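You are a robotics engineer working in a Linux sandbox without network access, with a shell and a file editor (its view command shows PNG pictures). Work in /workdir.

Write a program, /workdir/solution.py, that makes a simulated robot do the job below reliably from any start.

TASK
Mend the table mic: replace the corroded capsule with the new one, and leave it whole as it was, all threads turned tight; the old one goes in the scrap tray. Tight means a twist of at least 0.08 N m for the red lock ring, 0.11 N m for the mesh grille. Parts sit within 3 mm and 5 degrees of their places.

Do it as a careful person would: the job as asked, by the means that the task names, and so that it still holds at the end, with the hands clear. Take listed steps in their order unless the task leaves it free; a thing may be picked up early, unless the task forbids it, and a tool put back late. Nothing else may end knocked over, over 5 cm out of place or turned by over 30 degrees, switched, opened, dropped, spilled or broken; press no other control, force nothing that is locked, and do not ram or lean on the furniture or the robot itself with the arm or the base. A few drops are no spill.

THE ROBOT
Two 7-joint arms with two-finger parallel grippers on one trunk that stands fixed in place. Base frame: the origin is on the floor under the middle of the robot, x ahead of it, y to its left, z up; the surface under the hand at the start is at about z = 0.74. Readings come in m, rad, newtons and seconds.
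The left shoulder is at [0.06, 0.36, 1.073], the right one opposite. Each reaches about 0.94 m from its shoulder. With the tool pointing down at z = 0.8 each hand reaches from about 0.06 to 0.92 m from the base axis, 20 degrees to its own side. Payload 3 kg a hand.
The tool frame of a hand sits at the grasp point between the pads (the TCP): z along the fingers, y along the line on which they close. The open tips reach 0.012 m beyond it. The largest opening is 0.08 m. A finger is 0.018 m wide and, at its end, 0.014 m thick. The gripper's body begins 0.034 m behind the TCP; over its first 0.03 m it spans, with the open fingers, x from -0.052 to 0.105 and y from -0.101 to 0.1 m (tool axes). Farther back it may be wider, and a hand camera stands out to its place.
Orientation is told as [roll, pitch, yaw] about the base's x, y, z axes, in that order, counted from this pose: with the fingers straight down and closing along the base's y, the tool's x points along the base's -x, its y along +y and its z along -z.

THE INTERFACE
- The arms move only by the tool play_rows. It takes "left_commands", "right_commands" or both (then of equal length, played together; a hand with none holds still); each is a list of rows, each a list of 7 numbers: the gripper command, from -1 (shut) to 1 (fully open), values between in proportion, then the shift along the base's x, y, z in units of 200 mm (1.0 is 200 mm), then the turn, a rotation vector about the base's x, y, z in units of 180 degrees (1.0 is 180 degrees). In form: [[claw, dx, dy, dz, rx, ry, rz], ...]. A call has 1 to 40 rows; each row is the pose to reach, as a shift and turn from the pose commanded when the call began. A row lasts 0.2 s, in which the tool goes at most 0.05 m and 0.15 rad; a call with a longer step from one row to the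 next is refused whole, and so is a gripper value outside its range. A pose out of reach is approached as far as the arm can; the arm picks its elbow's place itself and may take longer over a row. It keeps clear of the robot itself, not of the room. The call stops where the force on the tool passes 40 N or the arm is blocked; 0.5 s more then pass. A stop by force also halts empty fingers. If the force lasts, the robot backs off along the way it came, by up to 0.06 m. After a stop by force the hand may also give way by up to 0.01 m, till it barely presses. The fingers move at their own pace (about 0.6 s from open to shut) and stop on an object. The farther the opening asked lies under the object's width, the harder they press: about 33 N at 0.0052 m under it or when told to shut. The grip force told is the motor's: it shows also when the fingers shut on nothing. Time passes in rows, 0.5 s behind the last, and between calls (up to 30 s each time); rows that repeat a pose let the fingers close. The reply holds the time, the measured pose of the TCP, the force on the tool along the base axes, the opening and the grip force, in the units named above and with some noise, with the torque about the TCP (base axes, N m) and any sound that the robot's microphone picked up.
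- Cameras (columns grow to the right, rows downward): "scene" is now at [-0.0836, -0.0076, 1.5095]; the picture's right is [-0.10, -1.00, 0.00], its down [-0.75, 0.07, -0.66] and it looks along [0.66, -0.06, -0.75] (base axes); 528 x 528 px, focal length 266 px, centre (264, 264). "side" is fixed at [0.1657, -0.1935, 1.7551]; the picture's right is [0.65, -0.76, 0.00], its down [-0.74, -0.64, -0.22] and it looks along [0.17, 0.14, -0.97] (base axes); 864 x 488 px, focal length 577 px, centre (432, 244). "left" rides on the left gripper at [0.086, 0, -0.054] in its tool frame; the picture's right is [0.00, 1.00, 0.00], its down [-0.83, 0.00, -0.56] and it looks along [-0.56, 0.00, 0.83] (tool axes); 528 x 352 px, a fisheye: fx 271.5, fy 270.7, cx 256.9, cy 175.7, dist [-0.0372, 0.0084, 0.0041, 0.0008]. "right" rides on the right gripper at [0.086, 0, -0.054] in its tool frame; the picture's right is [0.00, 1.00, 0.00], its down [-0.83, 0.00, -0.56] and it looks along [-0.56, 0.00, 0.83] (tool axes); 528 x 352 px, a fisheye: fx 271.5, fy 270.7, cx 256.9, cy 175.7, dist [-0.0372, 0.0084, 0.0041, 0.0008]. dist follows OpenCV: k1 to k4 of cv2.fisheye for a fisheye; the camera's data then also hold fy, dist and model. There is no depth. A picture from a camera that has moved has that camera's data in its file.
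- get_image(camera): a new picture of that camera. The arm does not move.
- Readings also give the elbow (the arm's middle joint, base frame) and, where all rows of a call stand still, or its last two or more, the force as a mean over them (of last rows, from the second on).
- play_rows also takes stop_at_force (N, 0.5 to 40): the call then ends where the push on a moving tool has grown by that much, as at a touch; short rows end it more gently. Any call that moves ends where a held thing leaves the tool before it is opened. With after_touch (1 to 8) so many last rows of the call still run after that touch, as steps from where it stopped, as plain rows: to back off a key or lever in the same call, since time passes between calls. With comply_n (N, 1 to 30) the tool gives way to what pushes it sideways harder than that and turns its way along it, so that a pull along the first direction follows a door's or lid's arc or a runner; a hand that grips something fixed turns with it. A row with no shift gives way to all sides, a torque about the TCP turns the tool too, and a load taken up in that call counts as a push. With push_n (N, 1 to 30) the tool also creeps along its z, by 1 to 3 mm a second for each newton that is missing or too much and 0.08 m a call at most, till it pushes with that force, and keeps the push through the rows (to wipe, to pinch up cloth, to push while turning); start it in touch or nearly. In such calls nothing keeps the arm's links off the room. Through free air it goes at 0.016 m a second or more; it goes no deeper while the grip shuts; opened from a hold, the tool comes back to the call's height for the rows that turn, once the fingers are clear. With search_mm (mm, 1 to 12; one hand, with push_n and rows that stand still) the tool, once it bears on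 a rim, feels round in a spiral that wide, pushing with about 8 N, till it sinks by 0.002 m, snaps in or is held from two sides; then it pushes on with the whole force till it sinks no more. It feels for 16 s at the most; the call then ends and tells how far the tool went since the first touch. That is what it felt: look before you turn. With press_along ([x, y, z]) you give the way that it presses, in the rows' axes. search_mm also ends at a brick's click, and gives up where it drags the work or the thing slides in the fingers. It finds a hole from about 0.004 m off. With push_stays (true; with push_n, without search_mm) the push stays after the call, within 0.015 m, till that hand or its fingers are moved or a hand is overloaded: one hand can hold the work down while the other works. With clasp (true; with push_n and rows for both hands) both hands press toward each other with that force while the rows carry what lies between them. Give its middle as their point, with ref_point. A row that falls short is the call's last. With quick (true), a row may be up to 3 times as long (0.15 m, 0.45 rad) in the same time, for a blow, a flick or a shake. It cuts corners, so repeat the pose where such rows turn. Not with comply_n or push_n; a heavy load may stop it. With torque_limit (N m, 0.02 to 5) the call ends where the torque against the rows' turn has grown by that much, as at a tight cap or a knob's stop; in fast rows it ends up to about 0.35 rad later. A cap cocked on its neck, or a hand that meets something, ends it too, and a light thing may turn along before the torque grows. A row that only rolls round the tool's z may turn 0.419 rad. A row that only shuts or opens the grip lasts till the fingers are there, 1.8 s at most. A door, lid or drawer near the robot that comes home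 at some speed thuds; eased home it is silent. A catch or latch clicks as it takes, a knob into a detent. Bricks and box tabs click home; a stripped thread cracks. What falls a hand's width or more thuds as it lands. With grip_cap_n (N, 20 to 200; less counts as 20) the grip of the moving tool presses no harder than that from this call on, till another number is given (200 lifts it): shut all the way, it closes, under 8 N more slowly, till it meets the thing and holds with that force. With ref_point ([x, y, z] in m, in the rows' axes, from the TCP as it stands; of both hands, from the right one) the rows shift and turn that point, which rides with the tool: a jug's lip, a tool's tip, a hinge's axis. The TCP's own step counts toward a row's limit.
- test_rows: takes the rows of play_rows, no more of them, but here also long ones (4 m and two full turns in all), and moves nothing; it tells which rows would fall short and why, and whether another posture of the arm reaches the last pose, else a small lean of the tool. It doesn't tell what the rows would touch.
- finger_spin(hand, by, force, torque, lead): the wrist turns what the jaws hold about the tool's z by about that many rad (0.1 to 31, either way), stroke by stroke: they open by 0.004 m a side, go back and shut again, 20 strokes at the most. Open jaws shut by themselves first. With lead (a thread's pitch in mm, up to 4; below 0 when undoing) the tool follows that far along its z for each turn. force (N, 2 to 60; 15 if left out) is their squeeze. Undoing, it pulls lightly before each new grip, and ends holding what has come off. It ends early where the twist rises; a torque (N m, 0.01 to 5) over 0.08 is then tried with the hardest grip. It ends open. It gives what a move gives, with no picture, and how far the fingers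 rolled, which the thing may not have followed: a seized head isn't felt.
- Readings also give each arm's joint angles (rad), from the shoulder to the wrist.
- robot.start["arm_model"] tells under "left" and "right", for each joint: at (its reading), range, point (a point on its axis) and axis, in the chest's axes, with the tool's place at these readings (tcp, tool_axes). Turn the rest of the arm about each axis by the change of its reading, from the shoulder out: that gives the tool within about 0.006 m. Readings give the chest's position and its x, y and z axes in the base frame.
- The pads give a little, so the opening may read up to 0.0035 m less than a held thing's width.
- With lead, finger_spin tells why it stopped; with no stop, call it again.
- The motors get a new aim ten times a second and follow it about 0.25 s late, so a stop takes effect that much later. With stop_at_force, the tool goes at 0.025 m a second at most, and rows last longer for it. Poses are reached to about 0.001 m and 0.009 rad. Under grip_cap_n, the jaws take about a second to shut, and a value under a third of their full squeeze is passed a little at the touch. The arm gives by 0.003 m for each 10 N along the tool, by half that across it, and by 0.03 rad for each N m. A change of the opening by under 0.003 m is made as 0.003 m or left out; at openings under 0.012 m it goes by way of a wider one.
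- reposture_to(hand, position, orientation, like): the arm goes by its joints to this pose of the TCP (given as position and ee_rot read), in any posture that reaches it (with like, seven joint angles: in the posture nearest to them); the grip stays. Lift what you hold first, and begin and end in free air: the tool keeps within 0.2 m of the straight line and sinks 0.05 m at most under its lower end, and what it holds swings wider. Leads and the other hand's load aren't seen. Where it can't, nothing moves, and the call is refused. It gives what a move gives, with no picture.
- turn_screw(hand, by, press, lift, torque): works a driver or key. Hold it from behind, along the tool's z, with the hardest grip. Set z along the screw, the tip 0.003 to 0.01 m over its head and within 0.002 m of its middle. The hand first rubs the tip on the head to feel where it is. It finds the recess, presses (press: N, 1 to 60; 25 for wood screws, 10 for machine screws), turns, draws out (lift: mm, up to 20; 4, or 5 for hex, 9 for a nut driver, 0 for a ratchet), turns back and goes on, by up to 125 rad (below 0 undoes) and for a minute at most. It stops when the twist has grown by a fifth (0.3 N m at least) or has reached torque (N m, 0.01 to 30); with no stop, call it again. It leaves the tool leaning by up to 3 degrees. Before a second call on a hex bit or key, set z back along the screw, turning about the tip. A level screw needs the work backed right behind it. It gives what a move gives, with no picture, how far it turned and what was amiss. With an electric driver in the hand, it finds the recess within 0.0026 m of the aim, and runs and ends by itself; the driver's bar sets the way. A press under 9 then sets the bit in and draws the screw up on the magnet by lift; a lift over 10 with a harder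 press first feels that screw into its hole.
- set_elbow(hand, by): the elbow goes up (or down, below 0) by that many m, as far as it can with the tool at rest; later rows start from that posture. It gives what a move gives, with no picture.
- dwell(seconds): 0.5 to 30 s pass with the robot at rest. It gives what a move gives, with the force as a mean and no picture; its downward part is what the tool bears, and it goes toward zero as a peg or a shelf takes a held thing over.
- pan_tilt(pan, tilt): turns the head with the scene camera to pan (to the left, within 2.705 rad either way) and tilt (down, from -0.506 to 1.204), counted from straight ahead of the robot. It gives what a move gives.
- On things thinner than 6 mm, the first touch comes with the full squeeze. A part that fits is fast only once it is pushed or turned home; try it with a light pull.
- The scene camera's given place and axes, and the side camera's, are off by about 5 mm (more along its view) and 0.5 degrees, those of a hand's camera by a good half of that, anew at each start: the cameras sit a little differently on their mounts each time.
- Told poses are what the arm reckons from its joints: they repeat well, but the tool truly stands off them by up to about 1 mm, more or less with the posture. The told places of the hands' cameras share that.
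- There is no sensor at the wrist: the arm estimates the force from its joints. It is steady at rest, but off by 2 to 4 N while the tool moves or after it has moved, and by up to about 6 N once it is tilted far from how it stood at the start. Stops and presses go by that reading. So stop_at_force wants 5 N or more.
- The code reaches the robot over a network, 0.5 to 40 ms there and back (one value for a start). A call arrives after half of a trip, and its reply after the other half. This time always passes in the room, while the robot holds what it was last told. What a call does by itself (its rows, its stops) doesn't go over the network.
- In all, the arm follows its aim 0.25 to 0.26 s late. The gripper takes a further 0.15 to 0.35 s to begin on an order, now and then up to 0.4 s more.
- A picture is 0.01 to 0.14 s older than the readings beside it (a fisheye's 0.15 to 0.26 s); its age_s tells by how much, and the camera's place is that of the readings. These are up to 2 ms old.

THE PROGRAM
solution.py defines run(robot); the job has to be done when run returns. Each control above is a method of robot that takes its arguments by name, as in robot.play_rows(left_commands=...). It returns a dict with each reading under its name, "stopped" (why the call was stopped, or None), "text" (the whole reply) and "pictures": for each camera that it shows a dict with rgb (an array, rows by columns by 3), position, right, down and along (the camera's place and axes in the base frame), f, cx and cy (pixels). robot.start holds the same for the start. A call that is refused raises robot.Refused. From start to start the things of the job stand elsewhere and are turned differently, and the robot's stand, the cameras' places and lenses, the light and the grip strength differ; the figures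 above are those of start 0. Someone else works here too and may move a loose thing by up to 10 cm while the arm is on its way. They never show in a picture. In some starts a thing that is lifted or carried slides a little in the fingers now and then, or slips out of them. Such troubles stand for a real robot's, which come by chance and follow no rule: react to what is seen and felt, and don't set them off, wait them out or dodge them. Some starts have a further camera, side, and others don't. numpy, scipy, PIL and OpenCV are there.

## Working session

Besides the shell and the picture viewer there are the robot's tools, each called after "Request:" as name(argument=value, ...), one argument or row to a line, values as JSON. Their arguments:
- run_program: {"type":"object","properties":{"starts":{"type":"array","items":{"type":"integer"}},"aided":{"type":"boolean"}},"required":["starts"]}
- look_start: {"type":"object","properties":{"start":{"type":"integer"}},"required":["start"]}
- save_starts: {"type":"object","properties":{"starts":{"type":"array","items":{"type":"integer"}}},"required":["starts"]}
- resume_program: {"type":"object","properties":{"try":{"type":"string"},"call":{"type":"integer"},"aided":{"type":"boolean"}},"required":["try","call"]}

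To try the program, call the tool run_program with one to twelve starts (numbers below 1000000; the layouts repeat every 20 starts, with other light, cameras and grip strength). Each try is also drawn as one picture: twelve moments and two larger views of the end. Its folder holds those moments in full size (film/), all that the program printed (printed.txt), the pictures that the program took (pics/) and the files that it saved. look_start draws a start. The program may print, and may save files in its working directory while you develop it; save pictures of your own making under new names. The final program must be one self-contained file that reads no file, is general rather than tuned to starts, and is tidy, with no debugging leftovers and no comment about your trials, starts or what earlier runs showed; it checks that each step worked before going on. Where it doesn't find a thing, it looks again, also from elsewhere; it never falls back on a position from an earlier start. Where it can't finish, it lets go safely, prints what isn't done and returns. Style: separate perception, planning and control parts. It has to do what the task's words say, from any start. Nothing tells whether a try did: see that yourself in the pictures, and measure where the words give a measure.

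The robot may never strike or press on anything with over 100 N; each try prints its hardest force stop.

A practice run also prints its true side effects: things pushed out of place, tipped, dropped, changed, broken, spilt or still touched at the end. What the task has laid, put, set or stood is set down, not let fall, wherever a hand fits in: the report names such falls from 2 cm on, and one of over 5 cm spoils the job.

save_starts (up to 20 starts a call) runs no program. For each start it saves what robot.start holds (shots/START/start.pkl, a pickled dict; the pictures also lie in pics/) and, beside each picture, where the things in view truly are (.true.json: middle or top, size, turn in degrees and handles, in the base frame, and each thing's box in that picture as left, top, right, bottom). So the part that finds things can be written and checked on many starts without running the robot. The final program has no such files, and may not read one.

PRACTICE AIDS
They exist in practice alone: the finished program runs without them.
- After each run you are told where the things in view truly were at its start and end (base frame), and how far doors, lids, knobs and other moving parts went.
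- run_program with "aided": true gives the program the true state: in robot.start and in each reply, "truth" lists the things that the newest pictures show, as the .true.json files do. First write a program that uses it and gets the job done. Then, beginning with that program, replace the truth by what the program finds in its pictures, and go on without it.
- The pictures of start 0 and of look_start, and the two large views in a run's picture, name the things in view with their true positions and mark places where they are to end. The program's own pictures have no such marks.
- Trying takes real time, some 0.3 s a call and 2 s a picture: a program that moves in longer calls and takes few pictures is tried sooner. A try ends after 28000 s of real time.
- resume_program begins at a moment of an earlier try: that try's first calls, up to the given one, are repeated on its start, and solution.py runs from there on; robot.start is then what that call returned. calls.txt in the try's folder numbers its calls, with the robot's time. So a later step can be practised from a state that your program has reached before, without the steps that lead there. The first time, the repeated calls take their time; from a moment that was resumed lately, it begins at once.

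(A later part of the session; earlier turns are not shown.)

```bash
cd /workdir; cat src/c_rplan.py src/d_control.py
```

```text
# ======================================================================================
# Planning
# ======================================================================================

Plan = namedtuple("Plan", ["arm", "poses", "opening"])

HOVER = 55 * MM  # how far the hand stands back from a thing while it looks at it
LEEWAY = 15 * MM  # how much wider than a thing the fingers open


def strain(arm, pose):
    """How awkward a pose is for an arm: about 0 when it is easy, 1 at the end of its reach."""
    upper_arm, forearm_length, wrist_offset, hand_length = 0.327, 0.393, 0.088, 0.207
    x, _, z = pose.axes.T
    flange = pose.position - hand_length * z - arm.shoulder
    back = -level(heading_of(flange))
    for _ in range(2):
        wrist = flange + wrist_offset * back
        span = np.linalg.norm(wrist)
        dip = np.arccos(np.clip((span ** 2 + forearm_length ** 2 - upper_arm ** 2) / (2 * span * forearm_length), 0, 1))
        below = unit(wrist * wrist[2] / span ** 2 - UP)
        forearm = np.cos(dip - 0.1) * wrist / span + np.sin(dip - 0.1) * below
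        back = unit(z * (forearm @ z) - forearm)
    bend = z @ (np.cos(dip - 0.1) * below - np.sin(dip - 0.1) * wrist / span)
    roll = np.arctan2(np.cross(x, back) @ z, x @ back)
    roll += TURN * np.round((pose.yaw - heading_of(flange) - roll) / TURN)
    to_limit = min(roll - arm.roll_range[0], arm.roll_range[1] - roll)
    across = max(-arm.sign * pose.position[1], -arm.sign * (flange + arm.shoulder)[1])
    return max(abs(span - 0.46) / 0.25, 1 - bend / 0.5, 1.1 - to_limit, (across - 0.2) / 0.08)


def yaws(arm, position, step, through=0.0):
    """Evenly spaced yaws that the wrist allows at a position."""
    low, high = arm.yaw_range(position, 0.1)
    return through + step * np.arange(np.ceil((low - through) / step), (high - through) / step)


def backed_off(pose, distance=HOVER):
    return pose.shifted(-distance * pose.axes[:, 2])


def grip_pose(body, yaw, pitch=0.0):
    """The pose that grips a part and leaves its lower end free."""
    axes = Pose(body.base, yaw, pitch).axes
    if abs(axes[:, 1] @ body.axis) > 0.7:
        return Pose(body.middle, yaw, pitch)
    if body.is_upside_down:
        return Pose(body.point(max(0.46 * body.shape.height, 9 * MM) - Hand.extent(axes, body.axis)), yaw, pitch)
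    return Pose(body.point(PARTS[body.name].free + Hand.extent(axes, -body.axis)), yaw, pitch)


def gripped(body, pose):
    """How a part lies in the tool frame once the pads have centred it, and its width there."""
    held = body.in_tool(pose)
    by_its_ends = abs(held.axis[1]) > 0.7
    axis = unit(held.axis * ([0, 1, 0] if by_its_ends else [1, 0, 1]))
    width = 2 * body.shape.radius - 1 * MM if body.is_upside_down else PARTS[body.name].width
    width = body.shape.height if by_its_ends else width
    return Body(body.name, held.middle * [1, 0, 1] - axis * body.shape.height / 2, axis), width


class Obstacles:
    """All that a hand has to keep clear of."""

    MARGINS = np.array([1.5, 2, 1.5, 2, 7, 10]) * MM
    GROUND_MARGINS = np.array([0.5, 2, 0.5, 2, 4, 10]) * MM
    TRUNK_FRONT = 0.05

    def __init__(self, bench, bodies, hands=()):
        self.bench = bench
        self.things = np.vstack([body.cloud() for body in bodies] + [bench.tray_cloud(), np.zeros(3)])
        self.hands = np.vstack([hand.cloud() for hand in hands] + [np.zeros(3)])

    def clearance(self, pose, opening, held=None):
        """The least room left round a hand and its load; negative if there is too little."""
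        hand = Hand(pose, opening)
        corners = hand.corners()
        if ((corners[..., 2] - self.bench.ground(corners, 8 * MM)).min(1) < self.GROUND_MARGINS).any():
            return -1.0
        gaps = [(hand.distances(self.things) - self.MARGINS).min(), hand.distances(self.hands).min() - 20 * MM,
                self.bench.before_leaflet(corners).min() - 10 * MM, corners[..., 0].min() - self.TRUNK_FRONT]
        if held:
            gaps.append(held.in_base(pose).distance(self.things).min() - 2 * MM)
        return min(gaps)

    def allow(self, poses, opening, held=None, room=0.0):
        path = poses[:1] + between(poses, 0.025, 0.2)
        return all(self.clearance(pose, opening, held) >= room for pose in path[::-1])


class Planner:
    """Proposes plans, best first: the poses of a step, from the one at which it begins."""

    def __init__(self, bench, arms):
        self.bench, self.arms = bench, arms

    def safe_height(self, pose, held):
        """The height of the TCP at which hand and load pass over everything."""
        lowest = Hand(pose, Hand.WIDEST).corners()[..., 2].min()
        if held:
            lowest = min(lowest, held.in_base(pose).lowest)
        return pose.position[2] - lowest + self.bench.top() + 22 * MM

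    def from_above(self, pose, held=None):
        return [pose.at_height(max(pose.position[2], self.safe_height(pose, held))), pose]

    def routes(self, arm, goal):
        """Ways to a goal: up, across and down."""
        start = arm.aim
        if start.is_near(goal, 15 * MM, 15 * DEG):
            yield [goal]
            return
        obstacles = Obstacles(self.bench, [], [other.hand for other in self.arms if other is not arm])
        room = min(0, obstacles.clearance(self.from_above(start, arm.held)[0], Hand.WIDEST) - 1 * MM)
        upright = [Pose(pose.position, pose.yaw) for pose in (start, goal)]
        for stops in ([start, goal], [start, *upright, goal]):
            height = max(self.safe_height(pose, arm.held) for pose in [start, *between(stops, 1, 0.2)])
            route = [pose.at_height(max(height, pose.position[2])) for pose in stops]
            if obstacles.allow(route, Hand.WIDEST, room=room):
                yield route + [goal]

    def looks(self, arms, target, distance, yaw, pitch):
        """Poses for a picture of a place, as near to the wanted yaw and pitch as may be."""
        obstacles, rated = Obstacles(self.bench, self.bench.bodies()), []
        for arm, less in itertools.product(arms, np.arange(0, 1.01, 1 / 3)):
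            for choice in yaws(arm, target, 20 * DEG, yaw):
                pose = Hand.looking_at(target, distance, choice, pitch * (1 - less))
                pose = self.from_above(pose)[0]
                effort = strain(arm, pose)
                if effort < 0.97:
                    rated.append((effort ** 4 + less + 2 * abs(choice - yaw), Plan(arm, [pose], Hand.WIDEST)))
        return (plan for plan in cheapest(rated) if obstacles.allow(plan.poses, plan.opening))

    def grasps(self, arms, body, obstacles, turns, pitches):
        """Grasps of a loose part at some pitches and, if it lies, at some turns from its heading."""
        rated = []
        for arm, pitch in itertools.product(arms, pitches):
            choices = yaws(arm, body.middle, 15 * DEG) if body.stands else np.concatenate(
                [yaws(arm, body.middle, TURN, heading_of(body.axis) + turn) for turn in turns])
            for yaw in choices:
                pose = grip_pose(body, yaw, pitch)
                floor = self.bench.ground(Hand(pose, 0.05).corners()[:4], 8 * MM).max()
                pose = pose.at_height(max(pose.position[2], floor + Hand.extent(pose.axes, -UP) + 1.8 * MM))
                effort = max(strain(arm, pose), strain(arm, backed_off(pose)))
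                if effort < 0.97:
                    skew = 0 if body.stands else abs(np.sin(2 * (yaw - heading_of(body.axis))))
                    away = 0 if arm.aim.is_near(backed_off(pose), 15 * MM, 4 * DEG) else 0.25
                    cost = effort ** 4 + 1.5 * abs(pitch - pitches[0]) + skew + away + 0.05 * abs(yaw - arm.aim.yaw)
                    rated.append((cost + 0.6 * arms.index(arm), (arm, pose)))
        for leeway, room in ((LEEWAY, 4 * MM), (0.6 * LEEWAY, 0)):
            for arm, pose in cheapest(rated):
                across = abs(pose.axes[:, 1] @ body.axis)
                span = across * body.shape.height + np.sqrt(1 - across ** 2) * 2 * body.shape.radius
                opening = min(span + leeway, Hand.WIDEST)
                if obstacles.allow([*self.from_above(backed_off(pose)), pose], opening, room=room) \
                        and obstacles.allow(self.from_above(pose), opening, room=room):
                    yield Plan(arm, [backed_off(pose), pose], opening)

    def grasps_to_carry(self, arms, body):
        turns = (np.arange(4)[:, None] * 90 + [0, -14, 14]).ravel() * DEG
        obstacles = Obstacles(self.bench, self.bench.bodies(but=body.name))
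        return self.grasps(arms, body, obstacles, turns, np.array([0, 12, -12, 24, -22, 34, -29, 44]) * DEG)

    def grasps_to_mount(self, arms, body):
        """Grasps from which the part can be put on the mic without being set down in between."""
        pitches = [0] if body.is_upside_down else [0, 12, -12, 24] if body.stands else [34, 28, 22, 16]
        obstacles = Obstacles(self.bench, self.bench.bodies(but=body.name))
        for plan in self.grasps(arms, body, obstacles, [0.0], np.array(pitches) * DEG):
            if body.is_upside_down or next(self.mountings(plan.arm, *gripped(body, plan.poses[-1])), None):
                yield plan

    def lies_well(self, arms, body):
        """Whether a part could be picked up for mounting from here, even after rolling a little."""
        rolled = [body.moved(np.zeros(3), UP * turn) for turn in (0, -0.3, 0.3)]
        return all(next(self.grasps_to_mount(arms, place), None) for place in rolled)

    def offerings(self, arm):
        """Poses in which a hand holds a part out to the other one."""
        for x, spin in itertools.product((0.42, 0.36), (-45, 45)):
            place = np.array([x, 0.0, self.bench.top() + 0.13])
            axes = rotation([0, spin * DEG, 0]) @ Pose(place, 0, 0, -arm.sign * 90 * DEG).axes
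            yield Plan(arm, [Pose.of(place, axes, 0)], None)

    def takings(self, arm, giver):
        """Ways to take a part from the far end, with the fingers across those that hold it."""
        body, (x, y, z), rated = giver.load, giver.pose.axes.T, []
        for side in (1, -1):
            pose = Pose.of(body.point(PARTS[body.name].free + Hand.TIP + 2 * MM), np.array([side * y, side * x, -z]).T, 0)
            rated.append((abs(pose.yaw), Plan(arm, [backed_off(pose, 0.12), pose], 2 * body.shape.radius + LEEWAY)))
        return cheapest(rated)

    def mountings(self, arm, held, width):
        """Ways to lower a held part onto the mic."""
        bench, rated = self.bench, []
        seat = bench.seated(held.name).base
        for yaw in yaws(arm, seat, 15 * DEG):
            poses = [carrying(held, base, yaw) for base in (bench.hover_place(), seat)]
            effort = max(strain(arm, pose) for pose in poses)
            tilt = angle_between(poses[0].axes[:, 2], -UP)
            if effort < 0.95 and (tilt < 0.5 or arm.sign * poses[0].axes[1, 2] < -0.3):
                rated.append((effort ** 4 + 0.3 * abs(yaw + arm.sign * min(tilt * 1.4, 1.5)), poses))
        obstacles = Obstacles(bench, [bench.stack()[0]] + [b for b in bench.loose.values() if b.name != held.name])
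        for hover, home in cheapest(rated):
            if obstacles.allow([hover, home, backed_off(home)], width + LEEWAY, room=-1.5 * MM):
                yield Plan(arm, [hover, home, backed_off(home)], None)

    def watchings(self, arm, plan):
        """Poses from which an arm sees the other one's mounting from the side."""
        bench, rated = self.bench, []
        hands = [Hand(pose, plan.arm.hand.opening) for pose in plan.poses]
        target = bench.hover_place() - UP * 25 * MM
        marks = bench.hover_place() + np.array([(0, 0, -12), *[15 * level(a) for a in range(6)]]) * MM
        for yaw, pitch, distance in itertools.product(yaws(arm, target, 15 * DEG), (-42, -32, -20, -5),
                                                      (0.18, 0.21, 0.24, 0.27, 0.3)):
            if arm.sign * np.sin(yaw) < -0.3:
                pose = Hand.looking_at(target, distance, yaw, pitch * DEG)
                hidden = hands[0].hides(marks, pose.to_base(Hand.CAMERA)).mean()
                effort, across = strain(arm, pose), abs(np.sin(yaw - plan.poses[0].yaw))
                if effort < 0.95 and across > 0.4:
                    rated.append((effort ** 4 + hidden + 5 * distance / across + pitch / 200, pose))
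        obstacles = Obstacles(bench, bench.bodies(), hands)
        return (Plan(arm, [pose], Hand.WIDEST) for pose in cheapest(rated)
                if obstacles.allow(self.from_above(pose), Hand.WIDEST, room=2 * MM))

    def settings_down(self, arm, spots, suits=lambda body: True):
        """Ways to set a held part down, as it was picked up, at one of some (cost, place) pairs."""
        bench, held, rated = self.bench, arm.held, []
        for cost, spot in spots:
            for yaw in yaws(arm, spot, 30 * DEG, bench.board.heading):
                pose = Pose(spot, yaw, *arm.held_lean)
                body = held.in_base(pose)
                pose = pose.shifted((spot - body.middle) * [1, 1, 0] + UP * (bench.ground(spot) - body.lowest))
                effort = max(strain(arm, pose), strain(arm, backed_off(pose)))
                if effort < 0.95:
                    rated.append((cost + 4 * effort ** 4 + 0.1 * abs(yaw - arm.aim.yaw), pose))
        obstacles, opening = Obstacles(bench, bench.bodies()), arm.held_width + LEEWAY
        for pose in cheapest(rated):
            poses = self.from_above(pose.shifted(UP * 2 * MM), held)
            if obstacles.allow(poses, opening, held, 5 * MM) and suits(held.in_base(pose)) \
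                    and obstacles.allow([poses[1], backed_off(pose)], opening):
                yield Plan(arm, [poses[0], pose], None)

    def free_spots(self, name):
        """Places on the board, each with a cost for being in the way."""
        bench = self.bench
        spots = bench.board.grid(0.025, 0.045)
        cost = 2 * apart(spots, bench.mic) + 1.5 * ramp(bench.board.local(spots)[:, 0], 0.07, 0.16)
        cost += (4 if name == "grille" else 1.5) * ramp(bench.board.local(spots)[:, 0], 0.02, -0.11)
        cost += 10 * ramp(bench.tray.margin(spots), -0.05, -0.03)
        if name != "new capsule":
            cost += 3 * ramp(bench.mic[1] - spots[:, 1], -0.08, 0.02)
        things = [(body.name, body.middle) for body in [bench.stack()[0], *bench.loose.values()]]
        for other, place in things + [("tray", bench.tray.centre)]:
            room = 0.15 if {name, other} & {"mic", "grille", "new capsule"} else 0.085
            cost += (room / (apart(spots, place) + 1e-3)) ** 4
        return [(cost[i], spots[i]) for i in np.argsort(cost)[:80]]


# ======================================================================================
# Control
# ======================================================================================

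class Arm:
    """One arm: turns poses into rows and keeps track of what it was told, holds and reads."""

    MAX_ROWS = 40

    def __init__(self, robot, side, sounds):
        self.robot, self.side, self.sounds = robot, side, sounds
        self.sign = 1 if side == "left" else -1
        self.reply = robot.start
        model = robot.start["arm_model"][side]
        chest = np.array(robot.start["chest axes"]).T
        self.shoulder = robot.start["chest position"] + chest @ model["point"][0]
        self.roll_range = np.sort(self.sign * np.array(model["range"][6]))
        self.home = Pose(self.shoulder + [0.36, self.sign * 0.15, 0.02], 0.0)
        self.camera_error, self.position_error = np.zeros(6), np.zeros(3)
        self.opening = Hand.WIDEST
        self.held, self.held_width, self.held_lean = None, 0.0, np.zeros(2)
        position = np.array(self.read("position"))
        self.aim = Pose(position, heading_of(position - self.shoulder) + self.sign * self.read("joint angles")[6])
        self.aim = self.pose

    def read(self, name):
        return self.reply[f"{self.side}_{name}"]

    @property
    def pose(self):
        axes = Rotation.from_euler("xyz", self.read("ee_rot")).as_matrix() @ FINGERS_DOWN
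        return Pose.of(self.read("position") - self.position_error, axes, self.aim.yaw)

    @property
    def hand(self):
        return Hand(self.pose, self.read("width"))

    @property
    def load(self):
        return self.held.in_base(self.pose)

    @property
    def is_home(self):
        return self.aim.is_near(self.home, 0.02, 0.1)

    def correct_position(self, error):
        """Takes off all further readings how far the arm misjudges its place."""
        self.position_error = self.position_error + error
        self.aim = self.aim.shifted(-error)

    def yaw_range(self, position, margin):
        """The yaws that the wrist allows at a position."""
        return heading_of(position - self.shoulder) + self.roll_range + [margin, -margin]

    def picture(self):
        picture = self.robot.get_image(camera=self.side)["pictures"][self.side]
        return {**picture, "position": picture["position"] - self.position_error}

    def _rows(self, path):
        rows, last = [], np.zeros(3)
        for pose, opening in path:
            turn = Rotation.from_matrix(pose.axes @ self.aim.axes.T).as_rotvec()
            last = min((turn + k * TURN * unit(turn) for k in (0, -1, 1)), key=lambda t: np.linalg.norm(t - last))
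            row = 2 * opening / Hand.WIDEST - 1, *(pose.position - self.aim.position) / 0.2, *last / np.pi
            rows.append([float(value) for value in row])
        return {f"{self.side}_commands": rows}

    def _steady(self, poses):
        return [(pose, self.opening) for pose in poses]

    def _play(self, path, **options):
        """Plays rows of (pose, opening); returns why they were stopped, or None."""
        while path:
            piece = path[:self.MAX_ROWS]
            self.reply = self.robot.play_rows(**self._rows(piece), **options)
            self.sounds += re.findall(r"snap|pop|crack", " ".join(re.findall(r"heard.*", self.reply["text"])))
            stopped, short = self.reply["stopped"], "out of reach" in self.reply["text"]
            self.aim, self.opening = piece[-1]
            if stopped or short:
                axes = self.pose.axes
                self.aim = min((pose for pose, _ in piece), key=lambda pose: np.linalg.norm(pose.axes - axes))
                self.aim = self.pose
            if self.held and not self.feels(self.held.name, self.held_width):
                raise self.loss()
            if short:
                raise Setback(f"the {self.side} hand fell short of a pose")
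            if stopped and "left the tool" not in stopped:
                return stopped
            path = path[int(re.search(r"row (\d+)", stopped)[1]) if stopped else len(piece):]
        return None

    def loss(self):
        body, self.held = self.load, None
        return Lost(body, f"the {body.name} slipped out of the fingers")

    def reaches(self, poses):
        path = self._steady(between([self.aim, *poses], 0.25, 0.6))
        try:
            return len(path) <= self.MAX_ROWS and "short" not in self.robot.test_rows(**self._rows(path))["text"]
        except self.robot.Refused:
            return False

    def go(self, *poses, step=0.04, rest=0, learn=0.3):
        """Moves through free air and rests for some rows; learns a share of how far it ends off its aim."""
        path = []
        for start, end in zip([self.aim, *poses], poses):
            if end is poses[-1] or not start.is_near(end, 0.5 * MM, 0.5 * DEG):
                path += path[-1:] + between([start, end], step, 0.14)
        stopped = self._play(self._steady(path + path[-1:] * rest))
        if stopped:
            raise Setback(f"the {self.side} hand was {stopped}")
        self.aim = self.aim.toward(self.pose, learn)

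    def settle(self, goal):
        """Comes to rest at a nearby pose as exactly as the joints allow."""
        for _ in range(3):
            if apart(self.pose.position, goal.position) < 0.45 * MM and self.pose.is_near(goal, 1 * MM, 0.5 * DEG):
                return
            self.go(goal, step=0.008, rest=2, learn=0.7)

    def feel(self, goal, force=7.0, step=5 * MM):
        """Moves until it meets something; returns whether it did."""
        return bool(self._play(self._steady(between([self.aim, goal], step, 0.05)), stop_at_force=force))

    def touch(self, goal, step=5 * MM):
        """Like feel, but makes sure that a stop was no whim of the force reading."""
        for _ in range(4):
            start = self.aim
            if not self.feel(goal, step=step):
                return False
            if start.is_near(self.aim, 1.5 * MM, 1):
                break
            step = min(step, 1.5 * MM)
        return True

    def set_opening(self, opening):
        """Opens or shuts the fingers, and lets go of what they held; returns the width reached."""
        self.held = None
        if abs(min(opening, Hand.WIDEST) - self.opening) > 1 * MM:
            self._play([(self.aim, min(opening, Hand.WIDEST))])
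        return self.read("width")

    def feels(self, name, width):
        """Whether the fingers bear on something as wide as a part; a soft part cannot be felt."""
        if PARTS[name].squash:
            return True
        return abs(self.read("width") - width) < 3.5 * MM and self.read("gripper_force") > 0.35

    def shut_on(self, name, width=None):
        """Grips a part, gently if it is soft, and makes sure that it is there."""
        part, before = PARTS[name], self.opening
        width = width or part.width
        self.set_opening(width - part.squash if part.squash else 0)
        if part.squash:
            self._play(self._steady([self.aim] * 2))
        if not self.feels(name, width):
            self.set_opening(before)
            raise Setback(f"the fingers did not close on the {name}")

    def hold(self, held, lean=(0.0, 0.0)):
        """Takes note of a part in the fingers, given in the tool frame, and of the lean at which it would rest."""
        self.held, self.held_width, self.held_lean = held, self.read("width"), lean

    def roll_back(self, pose, opening):
        """Opens, and rolls to a pose on the same upright axis."""
        start = pose.yawed(self.aim.yaw)
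        path = [self.aim, *between([self.aim, start], 5 * MM, 0.05), *between([start, pose], 1, 0.41)]
        if self._play([(p, opening) for p in path]):
            raise Setback(f"the {self.side} hand met something while it rolled back")

    def twist(self, pose, rate, **options):
        """Rolls to a pose on the same upright axis by rate a row; returns whether it was stopped."""
        start = pose.yawed(self.aim.yaw)
        path = between([self.aim, start], 5 * MM, 0.05) + between([start, pose], 1, rate)
        return bool(self._play(self._steady(path), **options))

    def torque(self):
        """The twist on the resting hand about the upright."""
        return self.read("wrist_torque")[2]

    def release_twist(self, opening):
        """Opens the fingers without moving the arm; returns the twist that they bore."""
        loaded = self.torque()
        self.set_opening(opening)
        return loaded - self.torque()
```

```bash
cd /workdir; sed -n 1,300p src/e_job.py
```

```text
# ======================================================================================
# The job
# ======================================================================================

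class Job:
    """Does the next step that the state of the bench calls for, until none is left."""

    TABLE_HEIGHT = 0.74
    MOST_SETBACKS = 25
    TIGHT, HARD_STOP = 0.14, 0.22  # N m: a little more than the threads need; clearly more, in any one reading
    NUDGE = 5 * DEG  # the mic may turn along by this much when a thread comes tight

    def __init__(self, robot):
        self.robot, self.sounds = robot, []
        self.left, self.right = self.arms = [Arm(robot, side, self.sounds) for side in ("left", "right")]
        self.bench = self.planner = self.mic_at_first = None
        self.calibrated, self.fastened, self.checked = [], set(), False
        self.unsure, self.lost_at = set(), {}
        self.turns_in = dict.fromkeys(THREADED, THREAD_TURNS)

    # ---- The order of things

    def run(self):
        upset = False
        for _ in range(self.MOST_SETBACKS):
            try:
                if upset:
                    self.clear_hands()
                while (step := self.next_step()):
                    NOTE("=====", step[0].__name__, [getattr(a, "side", a) for a in step[1:]])
                    step[0](*step[1:])
                print("The mic is mended.")
                return
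            except (Setback, self.robot.Refused) as setback:
                print(f"Setback: {setback}")
                NOTE("!!!!!", setback)
                upset = True
                if isinstance(setback, Lost):
                    self.lost_at[setback.body.name] = setback.body.middle
        self.give_up()

    def next_step(self):
        bench = self.bench
        if bench is None:
            return (self.find_bench,)
        for arm in (self.right, self.left):
            if arm not in self.calibrated:
                return self.calibrate, arm
        for name in PARTS:
            if name in self.unsure or (name not in bench.mounted and name not in bench.loose):
                return self.search, name
        if "old capsule" in bench.mounted:
            return self.take_off, bench.mounted[-1]
        if not bench.is_in_tray("old capsule"):
            return (self.scrap,)
        if bench.mounted and bench.mounted[-1] not in (*self.fastened, "foam"):
            return (self.tighten, bench.mounted[-1]) if bench.mounted[-1] in THREADED else (self.press_capsule,)
        if len(bench.mounted) < len(ASSEMBLY):
            return self.put_on, ASSEMBLY[len(bench.mounted)]
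        return None if self.checked else (self.check,)

    def clear_hands(self):
        """Lets go safely, and takes the hands out of the way."""
        for arm in sorted(self.arms, key=lambda arm: arm.held is not None) if self.bench else ():
            if arm.held:
                arm.go(self.planner.from_above(arm.aim, arm.held)[0], step=0.01)
                self.set_down(arm, self.planner.free_spots(arm.held.name))
            elif not arm.is_home:
                arm.set_opening(max(arm.opening, arm.read("width") + LEEWAY))
                if arm.reaches([backed_off(arm.aim)]):
                    arm.go(backed_off(arm.aim), step=0.015)
            self.send_home(arm)

    def give_up(self):
        for _ in range(3):
            try:
                self.clear_hands()
                break
            except (Setback, self.robot.Refused) as setback:
                print(f"Setback: {setback}")
        mounted, undone = self.bench.mounted if self.bench else ["old capsule"], []
        if not (self.bench and self.bench.is_in_tray("old capsule")):
            undone.append("the old capsule is not in the tray")
        for name in ASSEMBLY:
            if name not in mounted or "old capsule" in mounted:
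                undone.append(f"the {name} has not been fitted")
            elif name in THREADED and name not in self.fastened:
                undone.append(f"the {name} is not tight")
        print("Not done: " + "; ".join(undone or ["the last check"]) + ".")

    # ---- Moving and looking

    def other(self, arm):
        return self.right if arm is self.left else self.left

    def begin(self, plans, alone=True):
        """Takes an arm to the first pose of the best plan that is within reach; returns that plan."""
        for plan in itertools.islice(plans, 10):
            arm = plan.arm
            if alone:
                self.send_home(self.other(arm))
            for route in self.planner.routes(arm, plan.poses[0]):
                if arm.reaches(route + plan.poses[1:]):
                    arm.go(*route, rest=2)
                    if plan.opening is not None:
                        arm.set_opening(plan.opening)
                    return plan
        raise NoWay("no pose for the next step is within reach")

    def send_home(self, arm):
        if not arm.is_home:
            self.begin([Plan(arm, [arm.home], Hand.WIDEST)], alone=False)

    def view(self, arm):
        return View(arm.picture(), [arm.hand, self.other(arm).hand], arm.camera_error)

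    def look(self, arm):
        """Takes a picture and notes where the mic and the loose things in it are now."""
        bench, view = self.bench, self.view(arm)
        if arm.held and PARTS[arm.held.name].squash and not is_in_hand(view, arm.pose.axes[:, 1], arm.load):
            raise arm.loss()
        view.hands += [arm.load] if arm.held else []
        for name, body in bench.loose.items():
            if view.shows(body.middle[None], bench.bodies(but=name)).all() and view.pixel_size(body.middle) < 1.5 * MM:
                found = find_thing(view, bench, name)
                if found and apart(found.middle, body.middle) > 12 * MM:
                    self.note(found)
        return view

    def note(self, body):
        """Takes note of a loose thing that has been seen from afar only."""
        self.bench.loose[body.name] = body
        self.unsure |= {body.name} & set(PARTS)

    def look_down(self, place, distance, yaw):
        """The view of a place on the table, or None if no hand can take it."""
        arms = [self.left] if place[1] > -0.22 else [self.right]
        try:
            plans = self.planner.looks(arms, np.r_[place[:2], self.bench.board.centre[2]], distance, yaw, 20 * DEG)
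            return self.look(self.begin(plans).arm)
        except NoWay:
            return None

    def inspect(self, name):
        """Looks closely at a part that was seen from afar; returns whether it is there."""
        bench = self.bench
        for yaw in (0, 1.6, -1.6):
            place = bench.loose[name].middle
            view = self.look_down(place, 0.2, yaw)
            earlier = bench.loose.pop(name)
            body = view and find_thing(view, bench, name)
            bench.loose[name] = body or earlier
            if body and apart(body.middle, place) < 0.06:
                self.unsure.discard(name)
                return True
        self.lost_at[name] = bench.loose.pop(name).middle
        self.unsure.discard(name)
        return False

    def survey(self, arm):
        """Looks over the board for the mic, the tray and what lies about."""
        bench = self.bench
        for shift, yaw in itertools.product((0, 0.12, -0.12), (0, -arm.sign * 1.2)):
            self.begin(self.planner.looks([arm], bench.board.centre + [0, shift, 0], 0.4, yaw, 30 * DEG))
            view = self.view(arm)
            if not shift and not yaw:
                bench.board = find_board(view, bench.board.centre[2]) or bench.board
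            bench.tray = find_tray(view, bench) or bench.tray
            mic = find_mic(view, bench)
            if mic is not None:
                bench.mic = mic
                for name in ["new capsule", "nest"]:
                    if name not in (*bench.mounted, *bench.loose) and (body := find_thing(view, bench, name)):
                        self.note(body)
                if bench.tray:
                    return
        raise Setback("the mic or the tray is not to be seen")

    def find_mic(self, arm):
        """Places the mic from where the hand stands; returns the view, or None if it has moved away."""
        view = self.look(arm)
        mic = find_mic(view, self.bench)
        if mic is None:
            self.survey(arm)
            return None
        moved, self.bench.mic = apart(mic, self.bench.mic), mic
        return view if moved < 10 * MM else None

    def stand_over_mic(self, arm, yaw):
        """Places the mic from straight above; returns the view."""
        for _ in range(3):
            self.begin([Plan(arm, [Pose(self.bench.hover_place() + UP * 35 * MM, yaw)], Hand.WIDEST)])
            view = self.find_mic(arm)
            if view:
                return view
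        raise Setback("the mic is not to be seen from above")

    def height_on_mic(self, name, expected=True):
        """Looks at the mic from the side; returns how far over its seat a part sits, or None."""
        for yaw in (0, -2.2):
            self.begin(self.planner.looks([self.left], self.bench.hover_place() - UP * 0.035, 0.17, yaw, -20 * DEG))
            view = self.find_mic(self.left)
            rise = height_on_mic(view, self.bench, name, expected) if view else None
            if rise is not None:
                return rise
        return None

    # ---- Steps that find things

    def find_bench(self):
        height = self.TABLE_HEIGHT + Bench.BOARD_THICKNESS
        board = find_board(View(self.robot.start["pictures"]["scene"]), height)
        if board is None:
            for arm in self.arms:
                arm.go(arm.home.at_height(max(arm.home.position[2], arm.aim.position[2])), arm.home)
        for pan, tilt in itertools.product((0, -0.5, 0.5), (0.9, 1.15)):
            if board is None:
                self.robot.pan_tilt(pan=pan, tilt=tilt)
                board = find_board(View(self.robot.get_image(camera="scene")["pictures"]["scene"]), height)
        if board is None:
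            raise Setback("the board is not to be seen")
        self.bench = Bench(board)
        self.planner = Planner(self.bench, self.arms)

    def calibrate(self, arm):
        """Learns from views of the mic how this arm's camera and readings are off."""
        bench, views, mics = self.bench, [], []
        self.survey(arm)
        first, last = arm.yaw_range(bench.mic, 55 * DEG)[::-arm.sign]
        for share, pitch in ((0.25, 25), (0, 0), (0.5, 0), (1, 0), (1, -25)):
            yaw = first + share * (last - first)
            if pitch:
                self.begin(self.planner.looks([arm], bench.mic + UP * 0.1, 0.205, yaw, pitch * DEG))
            else:
                self.begin([Plan(arm, [Pose(bench.hover_place() + UP * 40 * MM, yaw)], Hand.WIDEST)])
            view = self.view(arm)
            mic = find_mic(view, bench)
            if mic is not None:
                views.append(view)
                mics.append(mic)
                bench.mic = mic
        result = calibrate(views, mics, bench) if len(views) >= 4 else None
        if result is None:
            raise Setback(f"the {arm.side} camera's views of the mic do not agree")
        arm.camera_error, bench.mic = result
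        if self.calibrated:
            error = bench.mic - self.mic_at_first
            arm.correct_position(error if np.linalg.norm(error) < 4 * MM else UP * error[2])
            bench.mic = bench.mic - arm.position_error
        self.mic_at_first, bench.board.centre[2] = bench.mic, bench.mic[2]
        self.calibrated.append(arm)

    def search(self, name):
        """Looks for a part where it was last seen, on the mic, and then on and round the board."""
        bench = self.bench
        if name in bench.loose and self.inspect(name):
            return
        last = self.lost_at.get(name, bench.mic)
        if bench.takes(name) and self.height_on_mic(name, expected=False) is not None:
            bench.mounted.append(name)
            return
        places = sorted(bench.board.grid(0.2, -0.02), key=lambda place: apart(place, last))
        for yaw, place in [(0, last), (1.6, last), (-1.6, last), *itertools.product((0, 1.6, -1.6), places)]:
            view = self.look_down(place, 0.3, yaw)
            if view and (body := find_thing(view, bench, name, enough=0.7)):
                self.note(body)
                if self.inspect(name):
                    return
        raise Setback(f"the {name} is not to be found")

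    def check(self):
        """Looks once more at the tray and the mic, and takes the hands away."""
        self.begin(self.planner.looks([self.left], self.bench.tray.centre, 0.25, 0, 10 * DEG))
        self.bench.tray = find_tray(self.look(self.left), self.bench) or self.bench.tray
        rise = self.height_on_mic("grille")
        if rise is None or rise > 1.5 * MM:
            self.fastened.discard("grille")
            raise Setback("the grille does not look home")
        self.clear_hands()
        self.checked = True

    # ---- Steps that carry things

    def pick(self, name, grasps):
        """Picks up a loose part by one of grasps(body); returns the arm."""
        bench, seen_from = self.bench, None
        for _ in range(5):
            plan = self.begin(grasps(bench.loose[name]))
            arm = plan.arm
            if seen_from and arm.aim.is_near(seen_from, 15 * MM, 15 * DEG):
                break
            seen_from, earlier = arm.aim, bench.loose[name]
            body = find_thing(self.look(arm), bench, name)
            if not (body and body.rests_like(earlier)):
                self.note(body or earlier)
                raise Setback(f"the {name} is no longer as it was")
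            bench.loose[name] = body
        else:
            raise Setback(f"the {name} does not look the same twice")
        pose = plan.poses[-1]
```

```bash
cd /workdir; sed -n 300,560p src/e_job.py; cat src/z_dev.py dev/inject.py build.py
```

```text
        pose = plan.poses[-1]
        if arm.touch(pose) and not arm.aim.is_near(pose, 2 * MM, 1):
            raise Setback(f"the fingers met something on their way to the {name}")
        held, width = gripped(bench.loose[name], arm.pose)
        arm.shut_on(name, width)
        arm.hold(held, pose.angles[1:])
        del bench.loose[name]
        self.unsure.discard(name)
        arm.go(arm.aim.shifted(UP * 15 * MM), self.planner.from_above(pose, held)[0], step=0.02)
        return arm

    def set_down(self, arm, spots, suits=lambda body: True):
        bench = self.bench
        self.begin(self.planner.settings_down(arm, spots, suits))
        self.look(arm)
        pose = self.begin(self.planner.settings_down(arm, spots, suits)).poses[-1]
        arm.go(pose.shifted(UP * 18 * MM), step=0.02)
        if not arm.touch(pose.shifted(-UP * 12 * MM), step=2 * MM):
            raise Setback(f"the {arm.held.name} did not meet the ground")
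        body = arm.load
        bench.loose[body.name] = body.moved(UP * (bench.ground(body.middle) - body.lowest))
        arm.set_opening(arm.held_width + LEEWAY)
        arm.go(backed_off(arm.aim), step=0.015, rest=2)
        found = find_thing(self.view(arm), bench, body.name)
        if found and found.rests_like(bench.loose[body.name]):
            bench.loose[body.name] = found
        else:
            self.note(found or bench.loose[body.name])

    def scrap(self):
        if not self.left.held:
            arm = self.pick("old capsule", lambda body: self.planner.grasps_to_carry(self.arms, body))
            if arm is self.right:
                self.set_down(arm, self.planner.free_spots("old capsule"))
                return
        self.set_down(self.left, [(0, self.bench.tray.centre)])

    def fetch(self, name):
        """Picks up a part so that it can be mounted, or else moves it to a better place; returns the arm that has it."""
        arms = self.arms[::-1] if name == "new capsule" else self.arms
        try:
            arm = self.pick(name, lambda body: self.planner.grasps_to_mount(arms, body))
        except NoWay:
            axis = self.bench.loose[name].axis
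            arm = self.pick(name, lambda body: self.planner.grasps_to_carry(arms, body))
            self.set_down(arm, self.planner.free_spots(name),
                          lambda body: (body.stands or body.axis @ axis < 0.9) and self.planner.lies_well(arms, body))
            raise Setback(f"the {name} had to be moved for a better grip") from None
        return self.turn_over(arm) if arm.load.is_upside_down else arm

    def turn_over(self, giver):
        """Passes a part that is held upside down to the other hand; returns that arm."""
        taker, name = self.other(giver), giver.held.name
        self.begin(self.planner.offerings(giver))
        pose = self.begin(self.planner.takings(taker, giver), alone=False).poses[-1]
        taker.go(backed_off(pose, 45 * MM), step=0.02)
        if taker.touch(pose) and not taker.aim.is_near(pose, 3 * MM, 1):
            raise Setback(f"the fingers met something on their way to the {name}")
        held, width = gripped(giver.load, taker.pose)
        taker.shut_on(name, width)
        giver.set_opening(giver.held_width + LEEWAY)
        taker.hold(held)
        giver.go(backed_off(giver.aim, 0.12), step=0.015)
        return taker

    # ---- Steps on the mic

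    def grip_on_mic(self, name, yaw):
        """Shuts the left hand on the top part of the mic; returns how far above its due place that sticks."""
        arm, bench = self.left, self.bench
        rise = height_on_mic(self.stand_over_mic(arm, yaw), bench, name)
        if rise is None:
            bench.mounted.pop()
            raise Setback(f"the {name} is not to be seen on the mic")
        excess = rise - PARTS[name].play if rise > PARTS[name].play + 2.5 * MM else 0.0
        pose = grip_pose(self.as_screwed(name), yaw).shifted(UP * excess)
        arm.set_opening(PARTS[name].width + LEEWAY)
        arm.go(backed_off(pose, 35 * MM), step=0.015)
        if arm.touch(pose) and not arm.aim.is_near(pose, 2 * MM, 1):
            raise Setback(f"the fingers met something on their way to the {name}")
        arm.settle(pose)
        arm.shut_on(name)
        return excess

    def as_screwed(self, name, more=0.0):
        """Where a part sits on the mic now, or after some more turns."""
        turns = np.clip(self.turns_in.get(name, THREAD_TURNS) + more, 0, THREAD_TURNS)
        return self.bench.seated(name, (THREAD_TURNS - turns) * THREAD_PITCH)

    def stroke_ends(self):
        return self.left.yaw_range(self.bench.mic, 20 * DEG)

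    def screw(self, name, angle, rate=0.3, **options):
        """Turns the gripped part in by an angle, or out, within one stroke; returns whether it was stopped."""
        arm, (first, last) = self.left, self.stroke_ends()[::-1 if angle > 0 else 1]
        if abs(last - arm.aim.yaw) < self.NUDGE:
            arm.roll_back(grip_pose(self.as_screwed(name), first), PARTS[name].width + LEEWAY)
            arm.shut_on(name)
        start = arm.aim.yaw
        angle = np.sign(angle) * min(abs(angle), abs(last - start))
        pose = grip_pose(self.as_screwed(name, angle / TURN), start - angle).shifted(-UP * 0.7 * MM * (angle > 0))
        stopped = arm.twist(pose, rate, **options)
        self.turns_in[name] += (start - arm.aim.yaw) / TURN
        return stopped

    def nudge(self, name, angle):
        """Turns the gripped part slowly and without pushing it aside, so that the mic stays put."""
        self.bench.mic = np.r_[self.left.pose.position[:2], self.bench.mic[2]]
        self.screw(name, angle, self.NUDGE)

    def take_off(self, name):
        arm, bench = self.left, self.bench
        excess = self.grip_on_mic(name, self.stroke_ends()[0] if name in THREADED else 0.0)
        screwed = name in THREADED and not excess
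        for _ in range(2 if screwed else 0):
            self.nudge(name, -3 * self.NUDGE)
        for _ in range(4 if screwed else 1):
            while screwed and self.turns_in[name] > -0.12:
                if self.screw(name, -(self.turns_in[name] + 0.18) * TURN):
                    raise Setback(f"the {name} does not turn")
            gripping, held = arm.aim, self.as_screwed(name).moved(UP * excess).in_tool(arm.pose)
            arm.go(gripping.shifted(UP * 12 * MM), step=2 * MM, rest=2)
            if not mic_is_lifted(self.view(arm), bench, 12 * MM, held.in_base(arm.pose)):
                break
            arm.go(gripping, step=2 * MM)
            if screwed:
                self.turns_in[name] = 0.5
        else:
            raise Setback(f"the {name} does not come off")
        self.fastened.discard(bench.mounted.pop())
        if name in THREADED:
            self.turns_in[name] = 0.0
        arm.hold(held)
        arm.go(self.planner.from_above(arm.aim, held)[0], step=0.01)
        if name == "old capsule":
            self.scrap()
        else:
            self.set_down(arm, self.planner.free_spots(name))

    def put_on(self, name):
        bench, part = self.bench, PARTS[name]
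        arm = self.fetch(name)
        for _ in range(3):
            plan = self.begin(self.planner.mountings(arm, arm.held, arm.held_width))
            if self.find_mic(arm):
                break
        watcher, yaw = self.other(arm), plan.poses[0].yaw
        self.begin(self.planner.watchings(watcher, plan), alone=False)
        for _ in range(3):
            self.align(arm, watcher, yaw)
            if self.lower(arm, yaw):
                break
        else:
            raise Setback(f"the {name} does not go onto the mic")
        mic = find_mic(self.view(watcher), bench, [arm.load])
        if mic is None or apart(mic, bench.mic) > 6 * MM:
            raise Setback(f"the mic is not under the {name}")
        arm.set_opening(part.width + LEEWAY)
        bench.mounted.append(name)
        arm.go(backed_off(arm.aim), step=0.01)
        bench.mic = mic
        rise = height_on_mic(self.view(watcher), bench, name)
        self.send_home(watcher)
        if rise is None or rise > part.play + 2.5 * MM:
            rise = self.height_on_mic(name)
        if rise is None:
            bench.mounted.pop()
            raise Setback(f"the {name} has not stayed on the mic")
        if rise > part.play + 2.5 * MM:
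            self.take_off(name)
            raise Setback(f"the {name} stuck short of its seat")

    def align(self, arm, watcher, yaw):
        """Brings the held part squarely over the mic, by the pictures of both hands."""
        bench = self.bench
        for _ in range(4):
            arm.settle(carrying(arm.held, bench.hover_place(), yaw))
            result = measure_mating(self.view(arm), self.view(watcher), bench, arm.pose, arm.load)
            if result is None:
                raise Setback(f"the {arm.held.name} is not to be seen in the hand")
            bench.mic, part = result
            NOTE(CHECK(bench.mic, part))
            arm.held = part.in_tool(arm.pose)
            if arm.pose.is_near(carrying(arm.held, bench.hover_place(), yaw), 2 * MM, 2 * DEG):
                return

    def lower(self, arm, yaw):
        """Feels the held part down onto its seat; returns whether it got there."""
        name = arm.held.name
        part, home = PARTS[name], carrying(arm.held, self.bench.seated(name).base, yaw)
        entry = home.shifted(UP * (part.entry - part.seat + 2 * MM))
        arm.settle(carrying(arm.held, self.bench.hover_place(), yaw))
        if arm.touch(entry):
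            return False
        for aside in np.array([(0, 0, 0), (1, 0, 0), (-1, 0, 0), (0, 1, 0), (0, -1, 0)]) * MM:
            arm.settle(entry.shifted(aside))
            met = arm.touch(home.shifted(aside - UP * 4 * MM), step=1.5 * MM)
            rise = arm.pose.position[2] - home.position[2]
            NOTE("lowered", met, rise * 1000)
            if rise < part.play + 2.5 * MM and (met or rise > -3 * MM or part.squash):
                return True
            arm.go(arm.aim.at_height(entry.position[2]), step=4 * MM)
        return False

    def press_capsule(self):
        """Pushes the new capsule home with the shut fingertips."""
        arm = self.left
        self.stand_over_mic(arm, 0.0)
        capsule = self.bench.seated("new capsule")
        top = Pose(capsule.point(capsule.shape.height + Hand.TIP), 0.0)
        arm.set_opening(0)
        arm.go(top.shifted(UP * 12 * MM), step=0.01)
        self.sounds.clear()
        for force in (25, 31):
            if "snap" not in self.sounds and arm.touch(top.shifted(-UP * 5 * MM), step=2 * MM):
                arm.feel(top.shifted(-UP * 14 * MM), force, 1 * MM)
        arm.go(top.shifted(UP * 30 * MM), step=5 * MM)
        if self.sounds[-1:] != ["snap"]:
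            raise Setback("the new capsule does not click home")
        self.fastened.add("new capsule")

    def tighten(self, name):
        """Screws a part down: briskly while its thread is sure to be free, then bit by bit till it is tight."""
        arm, opening = self.left, PARTS[name].width + LEEWAY
        self.grip_on_mic(name, self.stroke_ends()[1])
        while (free := THREAD_TURNS - 0.12 - self.turns_in[name]) > 0.02:
            if self.screw(name, free * TURN, torque_limit=0.35):
                break
        readings, twists = [arm.torque()], [0.0] * 3
        while self.turns_in[name] < THREAD_TURNS + 1.2:
            self.nudge(name, self.NUDGE)
            due = abs(self.turns_in[name] - THREAD_TURNS) < 0.03
            if not due and twists[-1] < self.TIGHT and arm.torque() < np.median(readings[-5:]) + 0.1:
                readings.append(arm.torque())
                twists.append(0.0)
                continue
            twists.append(arm.release_twist(opening))
            NOTE("twist", self.turns_in[name], twists[-1])
            if twists[-1] > self.HARD_STOP or min(twists[-3:]) > self.TIGHT:
                break
            readings.append(arm.torque())
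            arm.shut_on(name)
        arm.set_opening(opening)
        arm.go(backed_off(arm.aim), step=0.015)
        turns, self.turns_in[name] = self.turns_in[name], min(self.turns_in[name], THREAD_TURNS)
        if not THREAD_TURNS - 0.3 < turns < THREAD_TURNS + 1.2:
            self.take_off(name)
            raise Setback(f"the {name} did not run home on its thread")
        print(f"The {name} is tight at {twists[-1]:.2f} N m.")
        self.turns_in[name] = THREAD_TURNS
        self.fastened.add(name)


def run(robot):
    Job(robot).run()


# ---- dev wrapper
import pickle, time, builtins, traceback
np.set_printoptions(suppress=True, precision=3, linewidth=250)
def log(*a):
    with open('log.txt', 'a') as f: f.write(' '.join(f'{v:.3f}' if isinstance(v, float) else str(v) for v in a) + '\n')
NOTE = log
SPY = [None]
def DRAW(scene): pass
def CHECK(mic, part):
    spy = SPY[0]
    t, m = spy.thing({'old capsule': 'corroded', 'new capsule': 'new'}.get(part.name, part.name)), spy.thing('table mic')
    true = ((np.array(t['centre']) - [*m['centre'][:2], 0.749]) * 1000, t['tilt']) if t and m else ''
    return f"   CHECK part-mic est {(part.middle - mic) * 1000} tilt {np.degrees(angle_between(part.axis, UP)):.1f} true {true}"
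class Spy:
    def __init__(s, r):
        s._r = r; s.start = r.start; s.Refused = r.Refused; s.n = 0; s.k = 0; s.last = r.start; s.truth = r.start.get('truth'); s.t0 = time.process_time(); s.seen = {}
    def __getattr__(s, name):
        f = getattr(s._r, name)
        def call(**kw):
            cpu = time.process_time() - s.t0; cpu = f'cpu {cpu:.1f}' if cpu > 1 else ''
            r = f(**kw); s.n += 1
            if r.get('truth'): s.truth = r['truth']
            opts = {k: v for k, v in kw.items() if not k.endswith('_commands')}
            if 'left_position' in r:
                s.last = r
                h = 'left' if 'left_commands' in kw else 'right' if 'right_commands' in kw else kw.get('hand', 'left')
                extra = [l[:150] for l in r['text'].split('\n') if not l.startswith(('t:', 'left_', 'right_', 'chest', 'head ')) and 'allow a turn' not in l and 'so far' not in l]
                log(f"#{s.n}", str(r['t']), h[0], len(kw.get(h + '_commands', [])), r[h + '_position'], np.round(np.degrees(r[h + '_ee_rot'][::-1]), 1).tolist(), 'F', r.get(h + '_mean force', r[h + '_contact_force']), 'Tz', str(r[h + '_wrist_torque'][2]), 'w', str(r[h + '_width']), 'g', str(r[h + '_gripper_force']), opts or '', extra or '', cpu)
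            elif name == 'get_image':
                s.k += 1; cam = kw['camera']; job = SPY[1]
                state = None
                if job.bench:
                    b = job.bench
                    state = dict(board=(b.board.centre.copy(), b.board.heading, b.board.half), tray=b.tray and (b.tray.centre, b.tray.heading, b.tray.half), mic=b.mic, mounted=list(b.mounted),
                                 loose={k: (v.base, v.axis) for k, v in b.loose.items()},
                                 arms={a.side: dict(cam=a.camera_error, pos=a.position_error, yaw=a.aim.yaw, held=a.held and (a.held.name, a.held.base, a.held.axis)) for a in job.arms})
                pickle.dump(dict(pic=r['pictures'][cam], truth=r.get('truth'), state=state, reply={k: v for k, v in s.last.items() if k != 'pictures'}), open(f'x{s.k:03d}_{cam}.pkl', 'wb'))
                log(f'#{s.n} pic x{s.k:03d}', cam, cpu)
                for t in r.get('truth') or []:
                    if 'tilt' in t and any(k in t['name'] for k in ('capsule', 'grille', 'foam', 'ring', 'table mic', 'tray')):
                        now = (t['centre'], t['tilt'], t['yaw'] if 'mic' in t['name'] else 0)
                        old = s.seen.get(t['name'])
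                        if old is None or np.abs(np.subtract(old[0], now[0])).max() > 0.0015 or abs(old[1] - now[1]) > 2 or abs(old[2] - now[2]) > 1:
                            s.seen[t['name']] = now; log('      T', t['name'], t['centre'], 'yaw', str(t['yaw']), 'tilt', t['tilt'])
            elif 'short' in r['text'] or name != 'test_rows' or cpu:
                log(f'#{s.n}', name, r['text'][:170], cpu)
            s.t0 = time.process_time()
            return r
        return call
    def thing(s, name):
        for t in s.truth or []:
            if name in t['name'] and 'centre' in t: return t
RESUME = None
def plain(o):
    if isinstance(o, (Bench, Slab, Pose)): return ('obj', type(o).__name__, {k: plain(v) for k, v in o.__dict__.items()})
    if isinstance(o, Body): return ('body', o.name, o.base, o.axis)
    if isinstance(o, dict): return {k: plain(v) for k, v in o.items()}
    return o
def rich(o):
    if isinstance(o, tuple) and o and isinstance(o[0], str) and o[0] == 'obj':
        c = globals()[o[1]]; x = c.__new__(c); x.__dict__.update({k: rich(v) for k, v in o[2].items()}); return x
    if isinstance(o, tuple) and o and isinstance(o[0], str) and o[0] == 'body': return Body(*o[1:])
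    if isinstance(o, dict): return {k: rich(v) for k, v in o.items()}
    return o
class DevJob(Job):
    MOST_SETBACKS = 8
    def next_step(s):
        if s.bench:
            st = dict(job={k: plain(v) for k, v in s.__dict__.items() if k not in ('robot', 'left', 'right', 'arms', 'planner', 'calibrated')}, cal=[a.side for a in s.calibrated],
                      arms=[{k: plain(v) for k, v in a.__dict__.items() if k not in ('robot', 'reply', 'sounds')} for a in s.arms], n=s.robot.n, k=s.robot.k)
            pickle.dump(st, open(f'state{s.robot.n:04d}.pkl', 'wb'))
        return super().next_step()
def run(robot):
    spy = Spy(robot)
    if RESUME:
        st = pickle.load(open(RESUME, 'rb')); job = DevJob.__new__(DevJob); job.__dict__.update(rich(st['job'])); job.robot = spy; job.arms = []
        for d in st['arms']:
            a = Arm.__new__(Arm); a.__dict__.update(rich(d)); a.robot = spy; a.sounds = job.sounds
            a.reply = robot.start if 'left_position' in robot.start else spy.dwell(seconds=0.5); job.arms.append(a)
        job.left, job.right = job.arms; job.calibrated = [a for a in job.arms if a.side in st['cal']]; job.planner = Planner(job.bench, job.arms); spy.n, spy.k = st['n'], st['k']
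    else:
        job = DevJob(spy)
    SPY[:] = [spy, job]
    if "PATCH" in globals(): PATCH(job)
    try:
        job.run()
    except Exception:
        log(traceback.format_exc()); raise
DevJob.MOST_SETBACKS = 16
_play0 = Arm._play
INJ = dict(n=0, rng=None, p=0.22, most=6)
def _play1(self, path, **options):
    if INJ['rng'] is None: INJ['rng'] = np.random.default_rng(int(self.robot.start['pictures']['scene']['rgb'].sum()) if 'scene' in self.robot.start['pictures'] else 1)
    rng = INJ['rng']
    if self.held and not options and len(path) >= 6 and INJ['n'] < INJ['most'] and path[0][0].position[2] + path[-1][0].position[2] > 1.6 and rng.random() < INJ['p']:
        k = int(rng.integers(0, len(path) - 3)); INJ['n'] += 1
        log('INJECT', self.held.name, path[k + 2][0].position)
        path = [(p, self.held_width + 6 * MM if k <= i < k + 4 else o) for i, (p, o) in enumerate(path)] + path[-1:] * 4
    return _play0(self, path, **options)
Arm._play = _play1
#!/usr/bin/env python3
"""build.py [dev|final] [extra.py]"""
import sys,os,re
mode=sys.argv[1]
files=sorted(f for f in os.listdir('/workdir/src') if f[1]=='_' and f[0]<'y' and f.endswith('.py'))
src=''.join(open('/workdir/src/'+f).read() for f in files)
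if mode=='dev':
    src+=open('/workdir/src/z_dev.py').read()
    for e in sys.argv[2:]: src+='\n'+open(e).read()
else:
    src=''.join(l for l in src.splitlines(True) if not l.lstrip().startswith(('NOTE(','DRAW(')))
    for i,l in enumerate(src.splitlines()):
        if len(l)>120: print('long line',i+1,len(l),l[:60])
compile(src,'solution.py','exec')
open('/workdir/solution.py','w').write(src); print(mode,len(src.splitlines()),'lines')
```

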